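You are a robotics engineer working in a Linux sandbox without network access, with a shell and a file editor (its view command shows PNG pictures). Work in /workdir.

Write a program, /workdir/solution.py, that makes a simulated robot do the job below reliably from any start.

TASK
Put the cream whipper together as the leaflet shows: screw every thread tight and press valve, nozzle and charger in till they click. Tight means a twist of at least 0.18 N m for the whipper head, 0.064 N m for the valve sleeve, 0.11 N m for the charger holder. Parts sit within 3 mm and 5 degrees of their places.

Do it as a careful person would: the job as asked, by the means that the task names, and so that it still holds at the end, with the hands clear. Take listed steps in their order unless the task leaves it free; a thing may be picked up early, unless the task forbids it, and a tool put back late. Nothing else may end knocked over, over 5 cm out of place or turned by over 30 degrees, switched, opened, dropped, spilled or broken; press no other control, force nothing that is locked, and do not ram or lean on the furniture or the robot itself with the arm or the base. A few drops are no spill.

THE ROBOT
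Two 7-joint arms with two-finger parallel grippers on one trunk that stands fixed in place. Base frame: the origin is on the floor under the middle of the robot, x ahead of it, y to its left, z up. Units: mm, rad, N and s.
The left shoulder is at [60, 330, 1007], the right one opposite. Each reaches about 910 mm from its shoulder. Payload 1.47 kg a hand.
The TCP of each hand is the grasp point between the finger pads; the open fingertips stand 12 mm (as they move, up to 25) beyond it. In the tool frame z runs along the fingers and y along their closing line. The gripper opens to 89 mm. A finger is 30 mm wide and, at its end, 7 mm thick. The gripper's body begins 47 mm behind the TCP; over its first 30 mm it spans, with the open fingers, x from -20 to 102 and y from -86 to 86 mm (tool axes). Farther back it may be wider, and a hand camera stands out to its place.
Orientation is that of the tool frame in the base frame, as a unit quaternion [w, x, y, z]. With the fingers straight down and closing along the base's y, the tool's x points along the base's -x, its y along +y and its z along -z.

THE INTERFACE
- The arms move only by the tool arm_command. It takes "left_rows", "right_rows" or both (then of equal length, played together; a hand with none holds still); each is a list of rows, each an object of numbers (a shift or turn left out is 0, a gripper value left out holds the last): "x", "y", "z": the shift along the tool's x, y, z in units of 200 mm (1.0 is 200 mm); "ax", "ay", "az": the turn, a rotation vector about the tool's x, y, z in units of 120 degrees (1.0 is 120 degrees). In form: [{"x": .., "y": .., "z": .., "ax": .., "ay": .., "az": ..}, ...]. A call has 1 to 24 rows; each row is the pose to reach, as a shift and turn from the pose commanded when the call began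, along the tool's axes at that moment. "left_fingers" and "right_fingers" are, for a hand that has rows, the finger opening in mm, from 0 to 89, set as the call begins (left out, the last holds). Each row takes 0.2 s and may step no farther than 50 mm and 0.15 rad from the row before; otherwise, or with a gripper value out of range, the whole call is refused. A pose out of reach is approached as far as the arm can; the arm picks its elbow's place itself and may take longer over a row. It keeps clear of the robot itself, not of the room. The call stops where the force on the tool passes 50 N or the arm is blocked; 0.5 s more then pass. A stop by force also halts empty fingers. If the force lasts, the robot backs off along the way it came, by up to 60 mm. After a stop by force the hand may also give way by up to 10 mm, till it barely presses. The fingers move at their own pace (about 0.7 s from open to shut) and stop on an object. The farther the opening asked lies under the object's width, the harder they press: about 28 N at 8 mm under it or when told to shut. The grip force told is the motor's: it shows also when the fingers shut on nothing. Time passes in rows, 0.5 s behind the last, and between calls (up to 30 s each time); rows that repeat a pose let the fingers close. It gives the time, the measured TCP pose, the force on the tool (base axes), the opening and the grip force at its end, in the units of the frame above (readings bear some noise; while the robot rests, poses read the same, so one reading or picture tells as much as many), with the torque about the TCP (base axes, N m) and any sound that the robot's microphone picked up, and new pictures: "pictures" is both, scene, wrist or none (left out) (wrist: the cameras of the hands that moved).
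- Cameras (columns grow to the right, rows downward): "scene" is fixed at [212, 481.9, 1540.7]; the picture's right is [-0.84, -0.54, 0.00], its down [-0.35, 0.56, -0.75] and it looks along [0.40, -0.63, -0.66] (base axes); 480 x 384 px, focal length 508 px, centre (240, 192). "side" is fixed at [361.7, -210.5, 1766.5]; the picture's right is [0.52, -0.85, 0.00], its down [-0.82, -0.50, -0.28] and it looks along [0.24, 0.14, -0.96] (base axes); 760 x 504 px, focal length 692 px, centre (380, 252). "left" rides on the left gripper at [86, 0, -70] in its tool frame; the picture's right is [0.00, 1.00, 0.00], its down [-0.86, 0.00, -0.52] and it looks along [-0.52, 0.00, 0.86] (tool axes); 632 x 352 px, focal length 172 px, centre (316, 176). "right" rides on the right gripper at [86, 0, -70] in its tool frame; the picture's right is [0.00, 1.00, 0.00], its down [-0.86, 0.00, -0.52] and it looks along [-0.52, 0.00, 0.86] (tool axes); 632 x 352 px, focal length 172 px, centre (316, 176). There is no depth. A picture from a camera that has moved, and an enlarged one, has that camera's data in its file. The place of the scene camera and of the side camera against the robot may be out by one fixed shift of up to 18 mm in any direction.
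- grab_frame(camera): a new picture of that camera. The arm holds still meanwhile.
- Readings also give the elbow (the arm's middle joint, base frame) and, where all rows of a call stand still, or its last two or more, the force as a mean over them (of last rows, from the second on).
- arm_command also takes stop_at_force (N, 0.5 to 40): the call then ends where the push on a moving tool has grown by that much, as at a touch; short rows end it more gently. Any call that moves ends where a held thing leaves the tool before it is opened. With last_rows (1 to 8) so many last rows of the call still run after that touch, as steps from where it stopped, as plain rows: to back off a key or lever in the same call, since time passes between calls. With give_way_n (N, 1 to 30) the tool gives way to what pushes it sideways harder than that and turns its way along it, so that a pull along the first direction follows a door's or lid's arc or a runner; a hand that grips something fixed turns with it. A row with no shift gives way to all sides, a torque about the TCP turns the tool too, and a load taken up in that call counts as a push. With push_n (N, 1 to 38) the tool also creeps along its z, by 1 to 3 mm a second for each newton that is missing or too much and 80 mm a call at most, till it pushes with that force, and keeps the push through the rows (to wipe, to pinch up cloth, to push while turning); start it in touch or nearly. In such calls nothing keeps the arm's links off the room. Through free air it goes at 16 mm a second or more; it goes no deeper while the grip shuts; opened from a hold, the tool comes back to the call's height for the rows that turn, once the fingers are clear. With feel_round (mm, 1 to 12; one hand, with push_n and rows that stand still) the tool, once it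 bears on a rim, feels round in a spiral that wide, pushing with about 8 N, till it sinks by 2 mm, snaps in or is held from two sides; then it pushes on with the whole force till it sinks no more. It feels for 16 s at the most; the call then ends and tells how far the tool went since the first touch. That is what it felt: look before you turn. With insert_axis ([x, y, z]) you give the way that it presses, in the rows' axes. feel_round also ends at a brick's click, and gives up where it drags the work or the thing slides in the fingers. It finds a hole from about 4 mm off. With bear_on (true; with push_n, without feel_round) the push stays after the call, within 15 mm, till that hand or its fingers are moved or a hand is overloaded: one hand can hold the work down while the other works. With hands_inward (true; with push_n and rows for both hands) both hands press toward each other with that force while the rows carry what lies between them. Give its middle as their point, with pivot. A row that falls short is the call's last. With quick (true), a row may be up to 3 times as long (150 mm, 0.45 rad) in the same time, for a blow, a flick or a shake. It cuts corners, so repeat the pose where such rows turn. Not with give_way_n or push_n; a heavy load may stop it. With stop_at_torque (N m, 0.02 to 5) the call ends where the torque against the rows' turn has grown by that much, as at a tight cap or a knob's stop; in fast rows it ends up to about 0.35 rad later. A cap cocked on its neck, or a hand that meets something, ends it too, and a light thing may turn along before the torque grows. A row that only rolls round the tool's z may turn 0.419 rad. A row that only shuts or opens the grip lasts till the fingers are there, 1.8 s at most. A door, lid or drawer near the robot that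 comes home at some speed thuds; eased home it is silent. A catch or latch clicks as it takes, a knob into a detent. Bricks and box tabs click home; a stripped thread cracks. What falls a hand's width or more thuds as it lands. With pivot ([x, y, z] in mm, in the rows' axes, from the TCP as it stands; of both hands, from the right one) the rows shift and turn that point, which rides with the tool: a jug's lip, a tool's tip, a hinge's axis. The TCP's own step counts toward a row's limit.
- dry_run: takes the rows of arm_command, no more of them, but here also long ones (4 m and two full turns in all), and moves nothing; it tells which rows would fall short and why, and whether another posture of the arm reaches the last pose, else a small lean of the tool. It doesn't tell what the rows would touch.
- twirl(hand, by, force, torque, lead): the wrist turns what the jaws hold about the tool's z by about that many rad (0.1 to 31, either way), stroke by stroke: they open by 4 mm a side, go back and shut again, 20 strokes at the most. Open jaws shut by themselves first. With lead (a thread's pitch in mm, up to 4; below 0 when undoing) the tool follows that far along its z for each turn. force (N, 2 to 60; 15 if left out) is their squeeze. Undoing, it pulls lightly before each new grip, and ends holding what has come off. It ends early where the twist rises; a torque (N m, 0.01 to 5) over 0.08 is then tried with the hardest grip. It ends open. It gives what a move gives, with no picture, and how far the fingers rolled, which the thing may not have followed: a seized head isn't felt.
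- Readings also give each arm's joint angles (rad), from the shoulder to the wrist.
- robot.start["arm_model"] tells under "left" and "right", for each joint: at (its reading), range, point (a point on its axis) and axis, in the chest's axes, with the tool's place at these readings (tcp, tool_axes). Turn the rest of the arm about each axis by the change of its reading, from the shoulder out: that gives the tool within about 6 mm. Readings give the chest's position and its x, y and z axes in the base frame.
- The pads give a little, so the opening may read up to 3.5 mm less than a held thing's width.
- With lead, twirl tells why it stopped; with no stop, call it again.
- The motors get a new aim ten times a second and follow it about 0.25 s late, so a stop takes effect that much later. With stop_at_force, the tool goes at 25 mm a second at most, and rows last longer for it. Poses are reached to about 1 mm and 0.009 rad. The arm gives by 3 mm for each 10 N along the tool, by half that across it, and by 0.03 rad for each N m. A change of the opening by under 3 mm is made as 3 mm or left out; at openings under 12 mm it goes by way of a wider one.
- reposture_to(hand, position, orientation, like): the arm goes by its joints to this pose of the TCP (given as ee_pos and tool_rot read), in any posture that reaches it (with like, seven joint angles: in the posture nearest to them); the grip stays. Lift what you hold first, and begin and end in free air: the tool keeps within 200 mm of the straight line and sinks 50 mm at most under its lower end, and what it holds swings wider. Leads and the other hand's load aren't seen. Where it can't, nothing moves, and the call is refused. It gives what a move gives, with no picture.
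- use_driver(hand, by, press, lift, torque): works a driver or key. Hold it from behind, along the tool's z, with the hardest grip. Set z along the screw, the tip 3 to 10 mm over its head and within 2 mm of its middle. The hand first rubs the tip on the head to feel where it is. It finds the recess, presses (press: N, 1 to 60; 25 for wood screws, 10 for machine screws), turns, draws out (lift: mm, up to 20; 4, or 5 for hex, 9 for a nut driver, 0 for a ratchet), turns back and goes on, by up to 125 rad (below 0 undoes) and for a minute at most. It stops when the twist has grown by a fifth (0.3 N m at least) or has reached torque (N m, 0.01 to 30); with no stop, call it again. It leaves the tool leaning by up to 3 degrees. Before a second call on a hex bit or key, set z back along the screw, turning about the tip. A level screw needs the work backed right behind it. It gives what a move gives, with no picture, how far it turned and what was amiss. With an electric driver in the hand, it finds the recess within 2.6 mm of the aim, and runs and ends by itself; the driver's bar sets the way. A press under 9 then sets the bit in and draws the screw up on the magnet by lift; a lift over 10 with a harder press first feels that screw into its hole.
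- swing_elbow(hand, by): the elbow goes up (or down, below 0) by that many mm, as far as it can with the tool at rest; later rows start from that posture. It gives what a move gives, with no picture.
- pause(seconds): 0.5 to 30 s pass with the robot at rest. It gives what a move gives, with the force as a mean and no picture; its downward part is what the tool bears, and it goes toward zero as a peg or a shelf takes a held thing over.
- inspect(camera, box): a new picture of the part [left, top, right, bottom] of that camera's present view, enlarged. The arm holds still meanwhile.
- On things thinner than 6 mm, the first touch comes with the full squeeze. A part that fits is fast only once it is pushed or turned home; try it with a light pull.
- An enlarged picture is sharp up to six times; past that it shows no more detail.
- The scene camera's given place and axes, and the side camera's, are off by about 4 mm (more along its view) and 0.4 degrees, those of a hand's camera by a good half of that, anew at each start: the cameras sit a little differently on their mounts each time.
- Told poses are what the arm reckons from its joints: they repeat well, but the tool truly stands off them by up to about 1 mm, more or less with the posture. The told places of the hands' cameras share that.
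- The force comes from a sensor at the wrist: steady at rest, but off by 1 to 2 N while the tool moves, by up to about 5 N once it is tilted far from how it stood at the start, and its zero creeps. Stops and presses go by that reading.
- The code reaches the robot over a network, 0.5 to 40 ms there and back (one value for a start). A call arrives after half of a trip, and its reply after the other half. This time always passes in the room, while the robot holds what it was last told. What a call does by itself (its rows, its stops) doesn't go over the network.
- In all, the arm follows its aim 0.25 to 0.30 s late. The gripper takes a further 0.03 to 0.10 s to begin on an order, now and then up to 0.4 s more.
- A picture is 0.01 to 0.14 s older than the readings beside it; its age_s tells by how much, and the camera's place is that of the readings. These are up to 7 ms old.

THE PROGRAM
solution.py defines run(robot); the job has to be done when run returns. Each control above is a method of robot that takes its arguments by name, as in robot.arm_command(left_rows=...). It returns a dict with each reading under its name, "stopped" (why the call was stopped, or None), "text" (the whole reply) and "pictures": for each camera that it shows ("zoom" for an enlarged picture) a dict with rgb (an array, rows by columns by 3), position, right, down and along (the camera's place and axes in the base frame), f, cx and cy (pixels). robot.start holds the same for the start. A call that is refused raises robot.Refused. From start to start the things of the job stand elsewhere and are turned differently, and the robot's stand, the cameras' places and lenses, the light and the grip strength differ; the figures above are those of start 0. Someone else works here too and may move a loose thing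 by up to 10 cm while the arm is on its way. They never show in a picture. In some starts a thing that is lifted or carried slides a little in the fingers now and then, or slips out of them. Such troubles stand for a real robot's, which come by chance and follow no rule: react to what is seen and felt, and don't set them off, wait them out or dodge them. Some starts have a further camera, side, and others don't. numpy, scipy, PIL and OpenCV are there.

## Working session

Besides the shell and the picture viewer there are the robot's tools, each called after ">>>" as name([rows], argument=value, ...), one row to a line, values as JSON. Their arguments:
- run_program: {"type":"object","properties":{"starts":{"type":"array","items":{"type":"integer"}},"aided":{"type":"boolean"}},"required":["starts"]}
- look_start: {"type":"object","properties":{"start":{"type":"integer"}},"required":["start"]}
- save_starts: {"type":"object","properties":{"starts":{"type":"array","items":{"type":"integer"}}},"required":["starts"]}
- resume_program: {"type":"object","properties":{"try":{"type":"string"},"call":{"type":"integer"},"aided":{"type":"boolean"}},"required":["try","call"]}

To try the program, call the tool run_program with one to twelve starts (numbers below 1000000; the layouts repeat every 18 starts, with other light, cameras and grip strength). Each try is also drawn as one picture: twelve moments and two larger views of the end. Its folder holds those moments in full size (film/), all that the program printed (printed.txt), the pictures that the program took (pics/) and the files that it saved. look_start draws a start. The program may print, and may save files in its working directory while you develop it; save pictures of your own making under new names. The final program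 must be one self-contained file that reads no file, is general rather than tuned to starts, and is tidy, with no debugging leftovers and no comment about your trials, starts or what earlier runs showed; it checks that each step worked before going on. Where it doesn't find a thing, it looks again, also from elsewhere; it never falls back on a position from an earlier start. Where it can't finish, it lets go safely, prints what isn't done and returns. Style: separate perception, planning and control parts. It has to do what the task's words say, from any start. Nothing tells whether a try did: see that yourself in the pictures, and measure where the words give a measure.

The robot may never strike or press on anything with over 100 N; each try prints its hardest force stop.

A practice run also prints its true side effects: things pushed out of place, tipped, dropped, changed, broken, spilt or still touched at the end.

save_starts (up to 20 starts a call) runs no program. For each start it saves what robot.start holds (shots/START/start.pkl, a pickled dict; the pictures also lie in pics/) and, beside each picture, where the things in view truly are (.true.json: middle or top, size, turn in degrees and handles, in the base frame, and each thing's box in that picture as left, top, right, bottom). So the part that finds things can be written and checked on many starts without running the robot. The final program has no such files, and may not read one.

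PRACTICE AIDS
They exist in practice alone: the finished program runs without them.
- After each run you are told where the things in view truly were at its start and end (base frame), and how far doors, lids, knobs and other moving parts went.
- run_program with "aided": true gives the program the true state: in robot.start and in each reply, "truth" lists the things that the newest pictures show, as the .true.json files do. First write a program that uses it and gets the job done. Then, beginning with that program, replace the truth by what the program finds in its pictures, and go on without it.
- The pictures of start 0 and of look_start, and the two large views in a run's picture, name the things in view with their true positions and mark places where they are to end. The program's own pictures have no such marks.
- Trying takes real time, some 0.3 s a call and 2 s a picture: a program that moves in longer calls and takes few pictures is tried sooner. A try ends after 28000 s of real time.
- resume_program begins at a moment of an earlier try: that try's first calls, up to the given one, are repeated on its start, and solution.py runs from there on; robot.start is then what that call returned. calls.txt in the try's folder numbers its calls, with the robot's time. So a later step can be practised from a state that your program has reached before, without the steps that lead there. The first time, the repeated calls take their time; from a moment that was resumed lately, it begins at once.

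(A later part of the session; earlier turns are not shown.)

```bash
cd /workdir; ls -R runs/002_start1 | head -70; head -c 3500 runs/002_start1/printed.txt; cat runs/002_start1/calls.txt
```

```text
runs/002_start1:
calls.txt
film
film.png
leaf_zoom.png
leafa_zoom.png
leafb_zoom.png
leafc_zoom.png
leafd_zoom.png
lfull_zoom.png
lmid_zoom.png
ltiny_zoom.png
lz_zoom.png
parts_zoom.png
pics
printed.txt
solution.py

runs/002_start1/film:
00_0s.png
01_0s.png
02_0s.png
03_0s.png
04_0s.png
05_0s.png
06_1s.png
07_1s.png
08_1s.png
09_1s.png
10_1s.png
11_1s.png

runs/002_start1/pics:
000_left.json
000_left.png
000_right.json
000_right.png
000_scene.json
000_scene.png
000_side.json
000_side.png
001_zoom.json
001_zoom.png
002_zoom.json
002_zoom.png
003_zoom.json
003_zoom.png
004_zoom.json
004_zoom.png
005_zoom.json
005_zoom.png
006_zoom.json
006_zoom.png
007_zoom.json
007_zoom.png
008_zoom.json
008_zoom.png
009_zoom.json
009_zoom.png
010_zoom.json
010_zoom.png
['Refused', 'start']
[{'name': 'whipper bottle', 'centre': [708.0, -292.0, 847.0], 'size': [62.0, 62.0, 135.0], 'yaw': -96.0, 'tilt': 0, 'foot_top_z': [780.0, 915.0]}, {'name': 'red seal', 'centre': [531.0, -135.0, 785.0], 'size': [42.0, 42.0, 10.0], 'yaw': -108.0, 'tilt': 0, 'foot_top_z': [780.0, 790.0]}, {'name': 'whipper head', 'centre': [686.0, -177.0, 800.0], 'size': [57.0, 75.0, 40.0], 'yaw': 105.0, 'tilt': 0, 'foot_top_z': [780.0, 820.0]}, {'name': 'blue valve', 'centre': [600.0, -190.0, 787.0], 'size': [14.0, 14.0, 22.0], 'yaw': 87.0, 'tilt': 90, 'foot_top_z': [779.0, 795.0]}, {'name': 'valve sleeve', 'centre': [693.0, 129.0, 791.0], 'size': [22.0, 22.0, 36.0], 'yaw': 126.0, 'tilt': 90, 'foot_top_z': [777.0, 805.0]}, {'name': 'star nozzle', 'centre': [609.0, 109.0, 788.0], 'size': [18.0, 18.0, 36.0], 'yaw': 143.0, 'tilt':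 90, 'foot_top_z': [777.0, 800.0]}, {'name': 'cream charger', 'centre': [542.0, 27.0, 789.0], 'size': [18.0, 18.0, 65.0], 'yaw': 171.0, 'tilt': 90, 'foot_top_z': [776.0, 801.0]}, {'name': 'charger holder', 'centre': [726.0, 74.0, 803.0], 'size': [27.0, 27.0, 75.0], 'yaw': 98.0, 'tilt': 108, 'foot_top_z': [778.0, 828.0]}, {'name': 'whipper parts board', 'centre': [648.0, -33.0, 794.0], 'size': [210.0, 170.0, 28.0], 'yaw': -91.0, 'tilt': 0, 'foot_top_z': [780.0, 808.0]}]
leaf zoom {'position': array([ 226.3,  -65.6, 1761.6]), 'right': array([-0.0933, -0.9956,  0.    ]), 'down': array([-0.9152,  0.0858, -0.3938]), 'along': array([ 0.3921, -0.0367, -0.9192]), 'f': 1658.9, 'cx': 131.0, 'cy': 660.4, 'age_s': 0.078, 'rgb': (504, 760, 3)}
2.62 times; it has an f, cx and cy of its own
dict_keys(['stopped', 'text', '2.62 times; it has an f, cx and cy of its own', 'truth', 'pictures'])
leafa zoom {'position': array([ 226.3,  -65.6, 1761.6]), 'right': array([-0.0933, -0.9956,  0.    ]), 'down': array([-0.9152,  0.0858, -0.3938]), 'along': array([ 0.3921, -0.0367, -0.9192]), 'f': 3544.9, 'cx': 254.0, 'cy': 1299.2, 'age_s': 0.071, 'rgb': (504, 760, 3)}
leafb zoom {'position': array([ 226.3,  -65.6, 1761.6]), 'right': array([-0.0933, -0.9956,  0.    ]), 'down': array([-0.9152,  0.0858, -0.3938]), 'along': array([ 0.3921, -0.0367, -0.9192]), 'f': 2900.4, 'cx': -330.2, 'cy': 1154.6, 'age_s': 0.087, 'rgb': (504, 760, 3)}
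leafc zoom {'position': array([ 226.3,  -65.6, 1761.6]), 'right': array([-0.0933, -0.9956,  0.    ]), 'down': array([-0.9152,  0.0858, -0.3938]), 'along': array([ 0.3921, -0.0367, -0.9192]), 'f': 3544.9, 'cx': 240.0, 'cy': 851.2, 'age_s': 0.08, 'rgb': (504, 760, 3)}
leafd zoom {'position': array([ 226.3,  -65.6, 1761.6]), 'right': array([-0.0933, -0.9956,  0.    ]), 'down': array([-0.9152,  0.0858, -0.3938]), 'along': array([ 0.3921, -0.0367, -0.9192]), 'f': 3544.9, 'cx': -432.0, 'cy': 907.2, 'age_s': 0.074, 'rgb': (504, 760, 3)}
parts zoom {'position': array([ 226.3,  -65.6, 1761.6]), 'right': array([-0.0933, -0.9956,  0.    ]), 'down': array([-0.9152,  0.0858, -0.3938]), 'along': array([ 0.3921, -0.0367, -0.9192]), 'f': 1603.7, 'cx': 405.3, 'cy': 244.4, 'age_s': 0.09, 'rgb': (504, 760, 3)}
lz zoom {'position': array([ 291.1,  103.1, 1227.5]), 'right': array([-1.9e-03,  1.0e+00, -9.0e-04]), 'down': array([0.857 , 0.0021, 0.5154]), 'along': array([ 5.154e-01,  1.000e-04, -8.570e-01]), 'f': 606.2, 'cx': 319.5, 'cy': 161.9, 'age_s': 0.079, 'rgb': (352, 632, 3)}
lfull zoom {'position': array([ 291.1,  103.1, 1227.5]), 'right': array([-1.8e-03,  1.0e+00, -9.0e-04]), 'down': array([0.857 , 0.002 , 0.5154]), 'along': a1 0.1 s inspect
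2 0.1 s inspect
3 0.2 s inspect
4 0.2 s inspect
5 0.3 s inspect
6 0.3 s inspect
7 0.4 s inspect
8 0.4 s inspect
9 0.5 s inspect
10 0.5 s inspect
```

```bash
cd /workdir; python3 -c "
import cv2,numpy as np
L=lambda n:cv2.imread(f'runs/002_start1/{n}_zoom.png')
cv2.imwrite('view/a.png',np.vstack([np.hstack([L('leafa'),L('leafb')]),np.hstack([L('leafc'),L('leafd')]),np.hstack([L('leaf'),L('parts')])]))"
```

```text
(no output)
```

View /workdir/view/a.png

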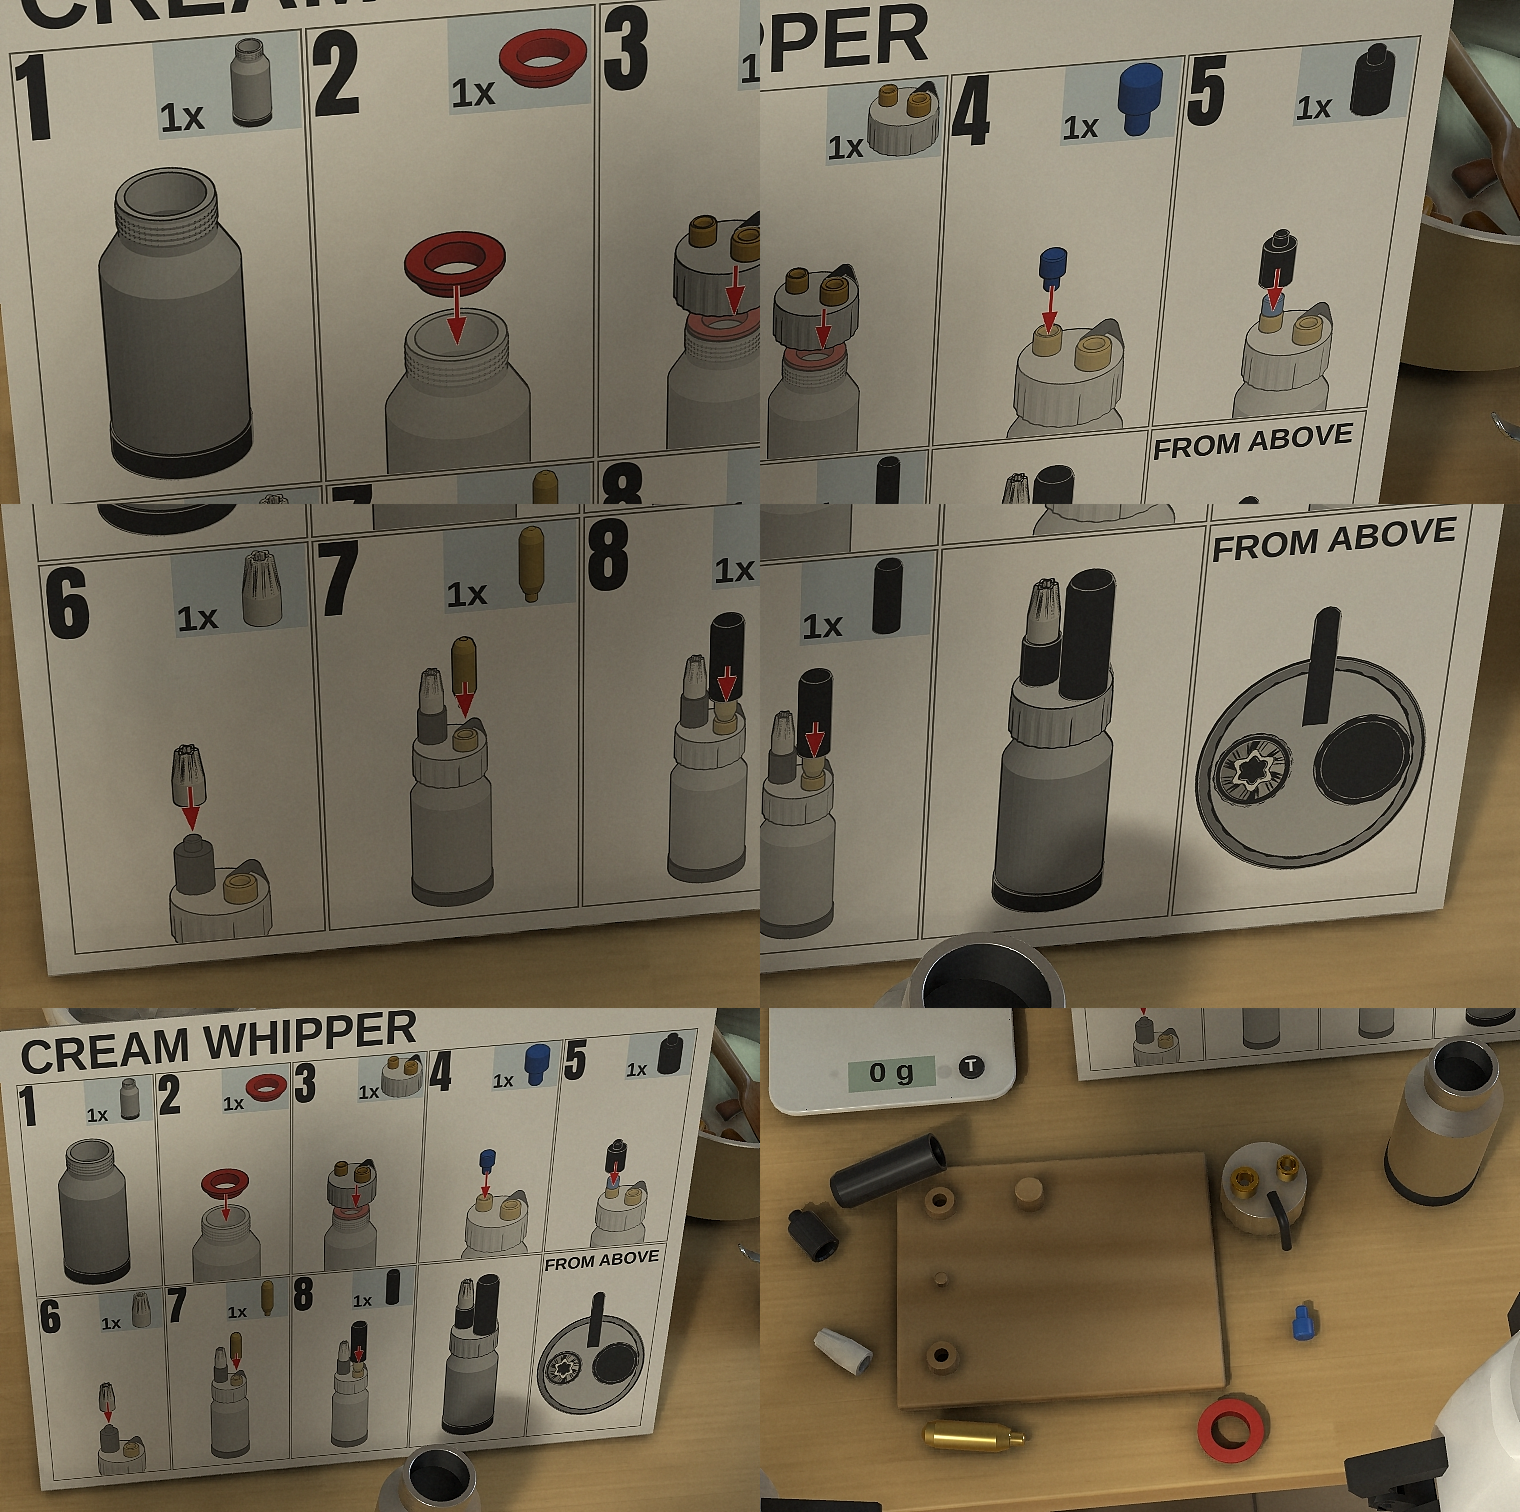

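View /workdir/runs/002_start1/film.png

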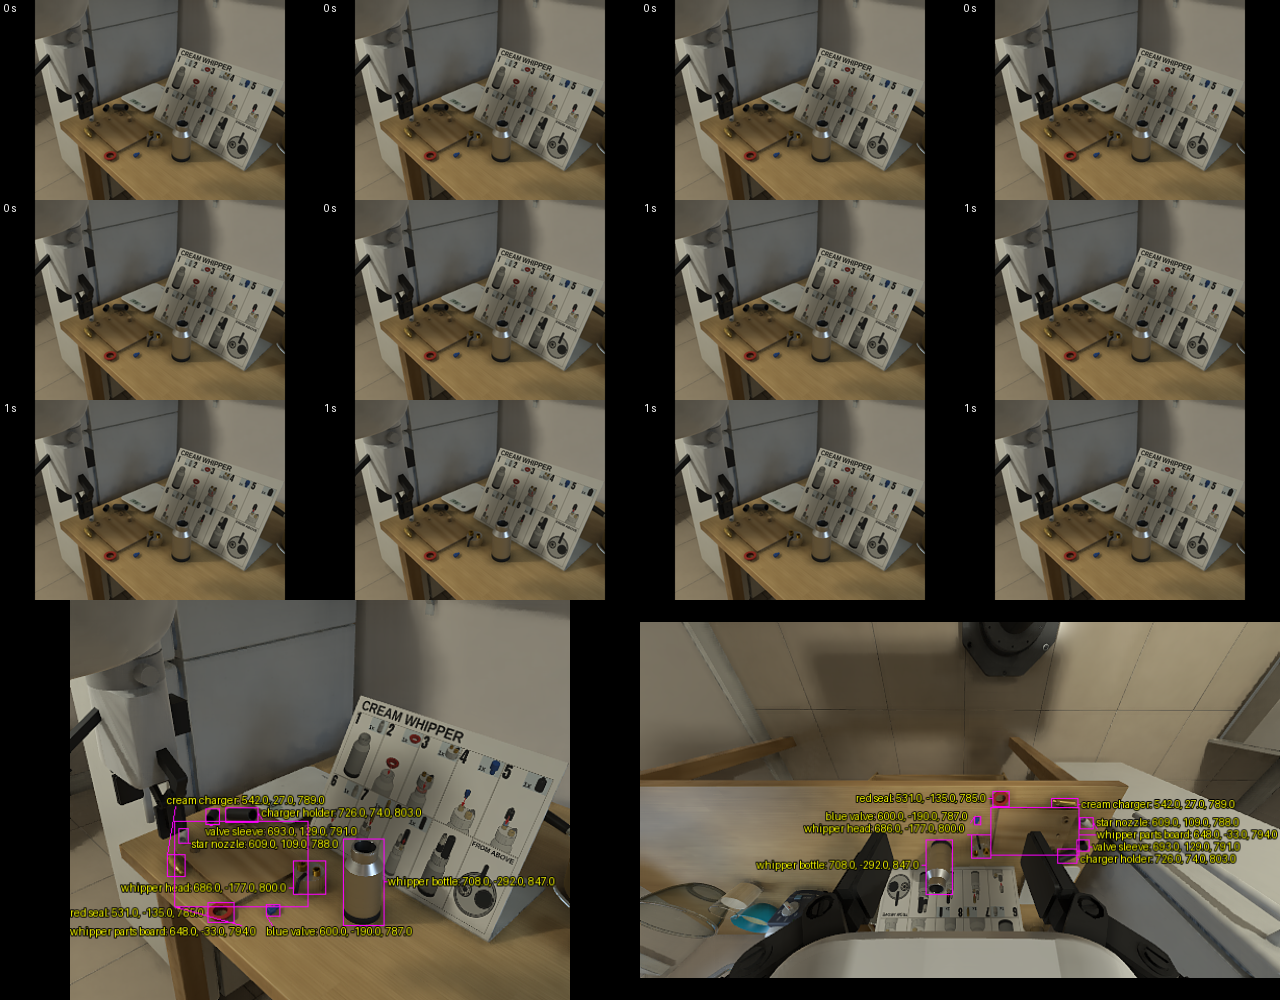

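```bash
cd /workdir; cat > dev.py <<'EOF'
import pickle,json,glob,numpy as np,cv2
def load(s): return pickle.load(open(f'/workdir/shots/{s}/start.pkl','rb'))
def truth(s):
    T={}
    for f in glob.glob(f'/workdir/shots/{s}/pics/*.true.json'):
        for t in json.load(open(f))['things']: T[t['name']]=t
    return T
def proj(p,X):
    d=np.asarray(X,float)-np.asarray(p['position'])
    z=d@np.asarray(p['along'])
    return np.stack([p['cx']+p['f']*(d@np.asarray(p['right']))/z,p['cy']+p['f']*(d@np.asarray(p['down']))/z],-1)
def ortho(p,z=780,xr=(350,1000),yr=(-500,600),res=2):
    xs=np.arange(xr[1],xr[0],-res);ys=np.arange(yr[1],yr[0],-res)
    X=np.stack(np.broadcast_arrays(xs[:,None],ys[None],z),-1)
    uv=proj(p,X).astype(np.float32)-0.5
    return cv2.remap(p['rgb'],uv[...,0],uv[...,1],cv2.INTER_LINEAR)
def grid(ims,n):
    h=max(i.shape[0] for i in ims);w=max(i.shape[1] for i in ims)
    ims=[np.pad(i,((0,h-i.shape[0]),(0,w-i.shape[1]),(0,0))) for i in ims]
    while len(ims)%n: ims.append(np.zeros_like(ims[0]))
    return np.vstack([np.hstack(ims[i:i+n]) for i in range(0,len(ims),n)])
def save(name,rgb): cv2.imwrite(f'/workdir/view/{name}.png',np.ascontiguousarray(rgb[:,:,::-1]))
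def pic(path):
    p=json.load(open(path.replace('.png','.json')))
    p={k:(np.array(v) if isinstance(v,list) else v) for k,v in p.items()}
    p['rgb']=cv2.imread(path)[:,:,::-1].copy();return p
EOF
python3 -c "
from dev import *
ims=[]
sz={}
for s in range(18):
    d=load(s)
    for n,t in truth(s).items(): sz.setdefault(n,set()).add(tuple(t.get('size',())))
    im=ortho(d['pictures']['side'],res=2.2).copy()
    for x in range(400,1000,100): cv2.line(im,(0,int((1000-x)/2.2)),(8,int((1000-x)/2.2)),(255,255,0))
    for y in range(-400,600,100): cv2.line(im,(int((600-y)/2.2),285),(int((600-y)/2.2),295 if y else 270),(255,255,0))
    cv2.putText(im,str(s),(15,20),0,0.7,(255,255,0),2)
    ims.append(im)
print(sz)
save('a',grid(ims,3))
"
```

```text
{'whipper bottle': {(62.0, 62.0, 135.0)}, 'red seal': {(42.0, 42.0, 10.0)}, 'whipper head': {(57.0, 75.0, 40.0)}, 'blue valve': {(14.0, 14.0, 22.0)}, 'valve sleeve': {(22.0, 22.0, 36.0)}, 'star nozzle': {(18.0, 18.0, 36.0)}, 'cream charger': {(18.0, 18.0, 65.0)}, 'charger holder': {(27.0, 27.0, 75.0)}, 'whipper parts board': {(210.0, 170.0, 28.0)}, 'kitchen scale tare button': {()}, 'kitchen scale': {(170.0, 220.0, 18.0)}, 'freezer door': {()}}
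```

View /workdir/view/a.png

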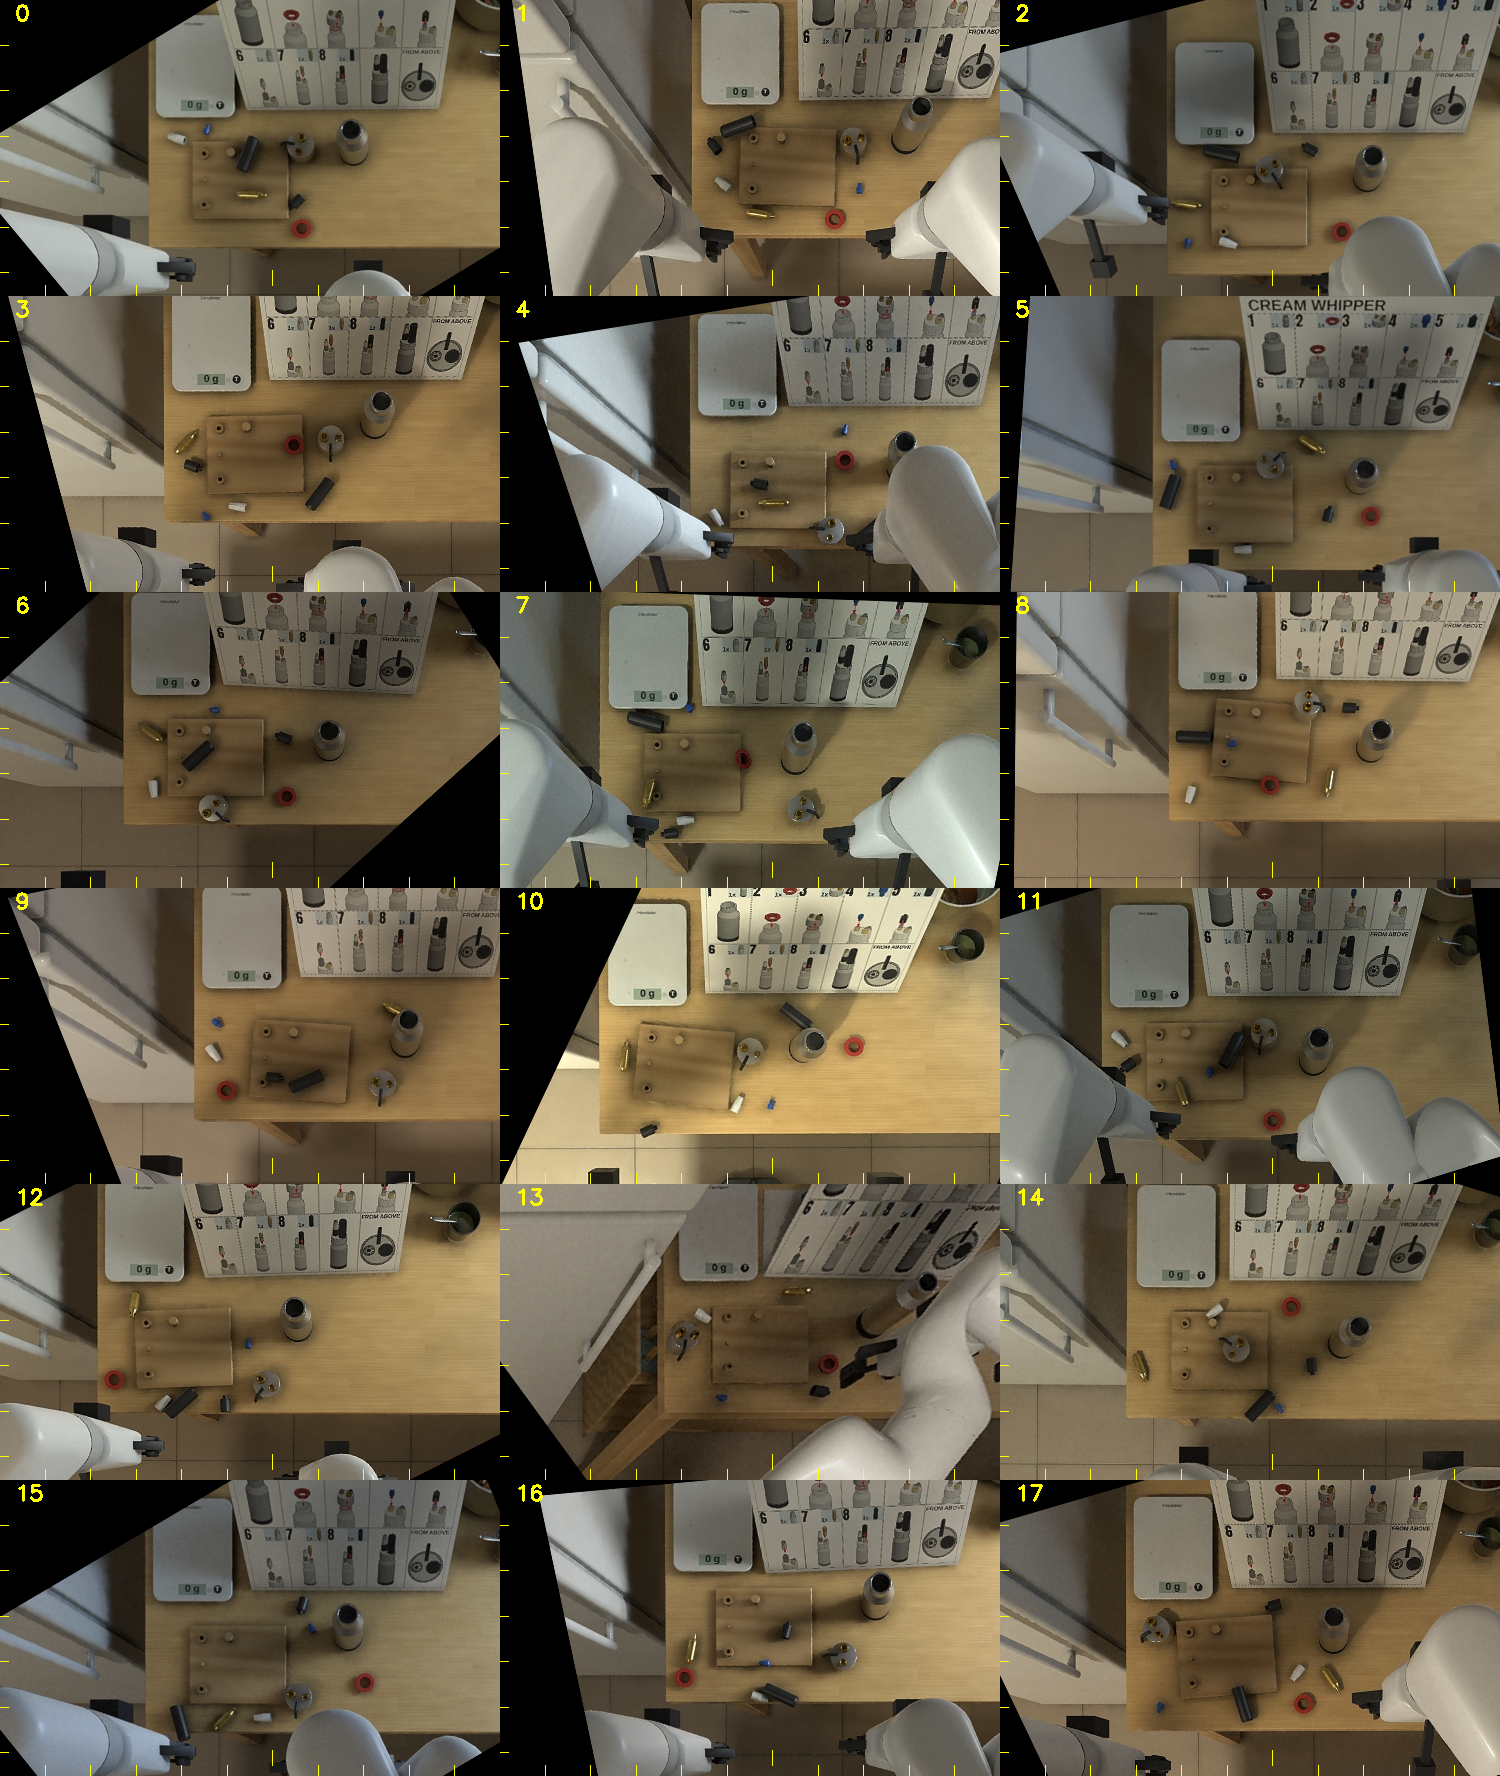

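```bash
cd /workdir; cat > base0.py <<'EOF'
import numpy as np, cv2, pickle, time
from scipy.spatial.transform import Rotation as Rot
def q2R(q): return Rot.from_quat([q[1],q[2],q[3],q[0]]).as_matrix()
def R2q(R):
    q=Rot.from_matrix(R).as_quat(); return [float(q[3]),float(q[0]),float(q[1]),float(q[2])]
def rv(v): return Rot.from_rotvec(v).as_matrix()
def Rz(a): return rv([0,0,a])
def Ry(a): return rv([0,a,0])
DOWN=np.diag([-1.,1,-1])
class B:
    def __init__(s,robot):
        s.robot=robot; s.r=dict(robot.start); s.n=0
    def call(s,name,**k):
        t=time.time()
        r=getattr(s.robot,name)(**k); s.r.update(r); s.last=r; s.dt=time.time()-t
        return r
    def pose(s,h): return np.array(s.r[h+'_ee_pos'],float),q2R(s.r[h+'_tool_rot'])
    def rows(s,h,p,R,step=45,ast=0.14,nmin=1):
        p0,R0=s.pose(h)
        d=R0.T@(np.asarray(p,float)-p0); w=Rot.from_matrix(R0.T@R).as_rotvec()
        n=max(nmin,int(np.ceil(max(np.linalg.norm(d)/step,np.linalg.norm(w)/ast))))
        return [dict(zip(['x','y','z','ax','ay','az'],map(float,np.r_[d*i/n/200,w*i/n/np.radians(120)]))) for i in range(1,n+1)]
    def move(s,h,p,R=None,f=None,step=45,ast=0.14,hold=0,**k):
        if R is None: R=s.pose(h)[1]
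        while True:
            rows=s.rows(h,p,R,step,ast); rows+=[rows[-1]]*hold
            a={h+'_rows':rows[:24]}
            if f is not None: a[h+'_fingers']=f
            r=s.call('arm_command',**a,**k)
            if len(rows)<=24 or r['stopped']: 
                if r['stopped']: print('STOP',r['stopped'])
                return r
    def grip(s,h,f): return s.call('arm_command',**{h+'_rows':[{}],h+'_fingers':f})
    def proj(s,p,X):
        d=np.asarray(X,float)-p['position']; z=d@p['along']
        return np.stack([p['cx']+p['f']*(d@p['right'])/z,p['cy']+p['f']*(d@p['down'])/z],-1)
    def cam(s,h):
        if h in('side','scene'): return s.robot.start['pictures'][h] if h in s.robot.start.get('pictures',{}) else s.call('grab_frame',camera=h)['pictures'][h]
        p,R=s.pose(h)
        return dict(position=p+R@[86,0,-70],right=R@[0,1,0],down=R@[-0.857,0,-0.515],along=R@[-0.515,0,0.857],f=172.2,cx=316,cy=176,rgb=np.zeros((352,632,3)))
    def zoom(s,h,X,z,name):
        c=s.cam(h); H,W=c['rgb'].shape[:2]; u,v=s.proj(c,X)
        w,hh=W/z/2,H/z/2; u=np.clip(u,w,W-w); v=np.clip(v,hh,H-hh)
        p=s.call('inspect',camera=h,box=[float(u-w),float(v-hh),float(u+w),float(v+hh)])['pictures']['zoom']
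        p=dict(p,tcp=s.pose(h) if h in('left','right') else None)
        pickle.dump(p,open(name+'.pkl','wb')); cv2.imwrite(name+'.png',p['rgb'][:,:,::-1]); return p
    def show(s,h,tag=''):
        r=s.r; print(tag,'t',r['t'],r[h+'_ee_pos'],'F',r[h+'_force'],'T',r[h+'_ft_torque'],'w',r[h+'_grip_width'],r[h+'_grip_force'],'dt %.1f'%s.dt, '|',r['stopped'])
EOF
cat > solution.py <<'EOF'
import sys; sys.path.insert(0,'/workdir')
from base0 import *
def run(robot):
    b=B(robot); T={t['name'].split()[-1]:t for t in robot.start['truth']}
    t0=time.time()
    for n,h in [('charger','left'),('nozzle','left'),('sleeve','left'),('holder','left'),('board','left'),('seal','right'),('valve','right'),('head','right'),('bottle','right')]:
        c=np.array(T[n]['centre'])
        if n=='seal': b.move('left',[400,200,1100],DOWN)
        R=DOWN@Ry(0.54)
        campos=c+[0,0,190 if n!='bottle' else 240]
        p=campos-R@[86,0,-70]
        b.move(h,[p[0],p[1],max(p[2],1000)],R); b.show(h,n)
        r=b.move(h,p,R); b.show(h,n); print(p,b.r[h+'_joint angles'])
        b.zoom(h,c,6 if n not in('board',) else 1.5,n); print('pic',b.dt)
        if n=='bottle': print(r['text']); b.zoom(h,c,1,'full')
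        b.move(h,[p[0],p[1],1050],R)
    print(time.time()-t0)
EOF
```

```text
(no output)
```

>>> run_program(starts=[1], aided=true)

```text
start 1: the program ran to its end; ended at 34 s after 38 calls; force stops 0; side effects: none; picture: runs/003_start1/film.png
truly, at the start (base frame, mm): whipper bottle middle [708.0, -292.0, 847.0], turned -96.0 degrees; red seal middle [531.0, -135.0, 785.0], turned -108.0 degrees; whipper head middle [686.0, -177.0, 800.0], turned 105.0 degrees; blue valve middle [600.0, -190.0, 787.0], turned 87.0 degrees; valve sleeve middle [693.0, 129.0, 791.0], turned 126.0 degrees; star nozzle middle [609.0, 109.0, 788.0], turned 143.0 degrees; cream charger middle [542.0, 27.0, 789.0], turned 171.0 degrees; charger holder middle [726.0, 74.0, 803.0], turned 98.0 degrees; whipper parts board middle [648.0, -33.0, 794.0], turned -91.0 degrees
truly, at the end (base frame, mm): whipper bottle middle [708.0, -292.0, 847.0], turned -96.0 degrees; red seal middle [531.0, -135.0, 785.0], turned -108.0 degrees; whipper head middle [686.0, -177.0, 800.0], turned 105.0 degrees; blue valve middle [600.0, -190.0, 787.0], turned 87.0 degrees; valve sleeve middle [693.0, 129.0, 791.0], turned 126.0 degrees; star nozzle middle [609.0, 109.0, 788.0], turned 143.0 degrees; cream charger middle [542.0, 27.0, 789.0], turned 171.0 degrees; charger holder middle [726.0, 74.0, 803.0], turned 98.0 degrees; whipper parts board middle [648.0, -33.0, 794.0], turned -91.0 degrees; leaflet middle [893.0, -266.0, 913.0], turned -89.0 degrees; kitchen scale tare button middle [804.0, 15.0, 799.0], slid to -0.0 (shut 0.0, open 2.0); kitchen scale middle [890.0, 70.0, 789.0], turned -90.0 degrees
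truly, parts that move: kitchen scale tare button slides from 0 (shut) to 2 (open) mm: -0 at the start, -0 to -0 on the way, -0 at the end
oard t 14.7 [578.1, 44.2, 909.1] F [0.1, 0.3, 0.2] T [-0.04, 0.0, 0.01] w 88.8 0.0 dt 0.3 | None
board t 15.5 [577.7, 44.2, 908.2] F [-0.1, 0.5, 0.3] T [-0.06, -0.03, 0.04] w 88.8 0.0 dt 0.3 | None
[685.77342718 -33.         879.74469702] [0.389, 1.176, 0.098, 0.375, 0.145, 2.053, -2.656]
pic 0.390474796295166
seal t 21.8 [569.1, -134.7, 1000.1] F [0.7, 0.5, 0.1] T [-0.05, 0.09, 0.03] w 88.8 0.1 dt 1.0 | None
seal t 22.9 [568.4, -135.8, 872.0] F [0.4, 0.8, 0.4] T [-0.08, 0.04, 0.03] w 88.8 0.0 dt 0.4 | None
[ 568.77342718 -135.          870.74469702] [0.621, 0.913, -0.6, 1.072, 0.524, 1.831, -3.067]
pic 0.5408053398132324
valve t 25.8 [567.0, -137.3, 1013.9] F [0.8, 0.3, 0.0] T [-0.03, 0.11, 0.03] w 88.8 0.0 dt 0.5 | None
valve t 27.1 [605.5, -167.2, 933.4] F [0.5, 0.2, 0.0] T [0.0, 0.08, 0.01] w 88.8 0.0 dt 0.7 | None
[ 637.77342718 -190.          872.74469702] [0.297, 1.155, -0.391, 0.349, 0.464, 2.183, -2.936]
pic 0.3333275318145752
head t 29.0 [604.9, -169.4, 936.2] F [0.4, 0.6, -0.1] T [-0.06, 0.04, 0.04] w 88.8 0.0 dt 0.4 | None
head t 29.9 [605.7, -170.0, 935.4] F [0.8, 0.3, 0.3] T [-0.02, 0.1, 0.01] w 88.8 0.0 dt 0.4 | None
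[ 723.77342718 -177.          885.74469702] [0.298, 1.14, -0.391, 0.375, 0.457, 2.176, -2.946]
pic 0.3416287899017334
bottle t 31.7 [605.7, -170.7, 935.9] F [0.6, 0.3, -0.1] T [-0.02, 0.08, 0.02] w 88.8 0.0 dt 0.4 | None
bottle t 32.7 [606.8, -172.8, 937.1] F [0.6, 0.6, 0.1] T [-0.07, 0.07, 0.04] w 88.8 0.1 dt 0.5 | None
[ 745.77342718 -292.          982.74469702] [0.295, 1.119, -0.358, 0.407, 0.422, 2.161, -2.95]
pic 0.342803955078125
t: 32.7
left_ee_pos: [400.7, 200.5, 1099.1]
left_tool_rot: [0.002, 0.004, 1.0, -0.002]
left_force: [-0.4, 0.3, 0.3]
left_ft_torque: [-0.04, -0.05, 0.0]
left_grip_width: 88.8
left_grip_force: 0.1
left_joint angles: [0.141, -0.389, 0.173, 2.04, 0.068, 1.482, -2.854]
left_elbow: [-4.0, 330.0, 1297.9]
right_ee_pos: [606.8, -172.8, 937.1]
right_tool_rot: [-0.261, 0.002, 0.965, 0.003]
right_force: [0.6, 0.6, 0.1]
right_ft_torque: [-0.07, 0.07, 0.04]
right_grip_width: 88.8
right_grip_force: 0.1
right_joint angles: [0.295, 1.119, -0.358, 0.407, 0.422, 2.161, -2.95]
right_elbow: [338.1, -264.9, 1091.1]
right hand out of reach, approached as far as the arm can: row 1 (row 1: the arm is stretched; short by 37.0 mm and 0.0 rad)
right joints allow a turn about the tool's z of: [6.109, -0.175]
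chest position: [-0.0, -0.0, 1007.0]
chest axes: [[1.0, 0.0, 0.0], [0.0, 1.0, 0.0], [0.0, 0.0, 1.0]]
17.52161979675293
```

```bash
cd /workdir; python3 -c "
from dev import *
L=lambda n:cv2.imread(f'runs/003_start1/{n}.png')[:,:,::-1]
save('a',grid([L(n) for n in 'charger nozzle sleeve holder board seal valve head bottle full'.split()],2))"; head -30 runs/003_start1/printed.txt
```

```text
charger t 2.9 [545.2, 40.5, 1025.1] F [-0.3, -0.3, 0.1] T [0.04, -0.05, -0.03] w 88.8 0.2 dt 1.2 | None
charger t 4.6 [571.5, 29.8, 903.4] F [-0.4, -0.2, 0.3] T [0.03, -0.07, -0.02] w 88.8 0.1 dt 0.8 | None
[579.77342718  27.         874.74469702] [0.417, 1.154, 0.059, 0.431, 0.188, 2.019, -2.648]
pic 0.3657710552215576
nozzle t 7.0 [571.1, 31.9, 907.8] F [-0.1, 0.0, 0.3] T [0.01, -0.03, -0.01] w 88.8 0.0 dt 0.5 | None
nozzle t 7.8 [574.6, 37.3, 905.1] F [0.1, 0.2, 0.2] T [-0.01, 0.0, 0.01] w 88.8 0.0 dt 0.3 | None
[646.77342718 109.         873.74469702] [0.403, 1.171, 0.077, 0.393, 0.169, 2.042, -2.651]
pic 0.31862354278564453
sleeve t 9.4 [576.1, 40.8, 908.2] F [-0.4, 0.0, 0.7] T [0.01, -0.09, 0.0] w 88.8 0.1 dt 0.3 | None
sleeve t 10.2 [576.8, 41.7, 908.1] F [-0.2, 0.2, 0.5] T [-0.01, -0.06, 0.02] w 88.8 0.1 dt 0.3 | None
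[730.77342718 129.         876.74469702] [0.394, 1.169, 0.086, 0.386, 0.159, 2.046, -2.656]
pic 0.37491345405578613
holder t 12.3 [578.1, 43.3, 908.5] F [-0.3, 0.3, 1.5] T [-0.01, -0.11, 0.0] w 88.8 0.0 dt 0.4 | None
holder t 13.1 [578.1, 44.1, 908.3] F [-0.1, 0.2, 0.5] T [-0.02, -0.05, 0.01] w 88.8 0.0 dt 0.4 | None
[763.77342718  74.         888.74469702] [0.389, 1.175, 0.096, 0.377, 0.148, 2.051, -2.656]
pic 0.33493971824645996
board t 14.7 [578.1, 44.2, 909.1] F [0.1, 0.3, 0.2] T [-0.04, 0.0, 0.01] w 88.8 0.0 dt 0.3 | None
board t 15.5 [577.7, 44.2, 908.2] F [-0.1, 0.5, 0.3] T [-0.06, -0.03, 0.04] w 88.8 0.0 dt 0.3 | None
[685.77342718 -33.         879.74469702] [0.389, 1.176, 0.098, 0.375, 0.145, 2.053, -2.656]
pic 0.390474796295166
seal t 21.8 [569.1, -134.7, 1000.1] F [0.7, 0.5, 0.1] T [-0.05, 0.09, 0.03] w 88.8 0.1 dt 1.0 | None
seal t 22.9 [568.4, -135.8, 872.0] F [0.4, 0.8, 0.4] T [-0.08, 0.04, 0.03] w 88.8 0.0 dt 0.4 | None
[ 568.77342718 -135.          870.74469702] [0.621, 0.913, -0.6, 1.072, 0.524, 1.831, -3.067]
pic 0.5408053398132324
valve t 25.8 [567.0, -137.3, 1013.9] F [0.8, 0.3, 0.0] T [-0.03, 0.11, 0.03] w 88.8 0.0 dt 0.5 | None
valve t 27.1 [605.5, -167.2, 933.4] F [0.5, 0.2, 0.0] T [0.0, 0.08, 0.01] w 88.8 0.0 dt 0.7 | None
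[ 637.77342718 -190.          872.74469702] [0.297, 1.155, -0.391, 0.349, 0.464, 2.183, -2.936]
pic 0.3333275318145752
head t 29.0 [604.9, -169.4, 936.2] F [0.4, 0.6, -0.1] T [-0.06, 0.04, 0.04] w 88.8 0.0 dt 0.4 | None
head t 29.9 [605.7, -170.0, 935.4] F [0.8, 0.3, 0.3] T [-0.02, 0.1, 0.01] w 88.8 0.0 dt 0.4 | None
```

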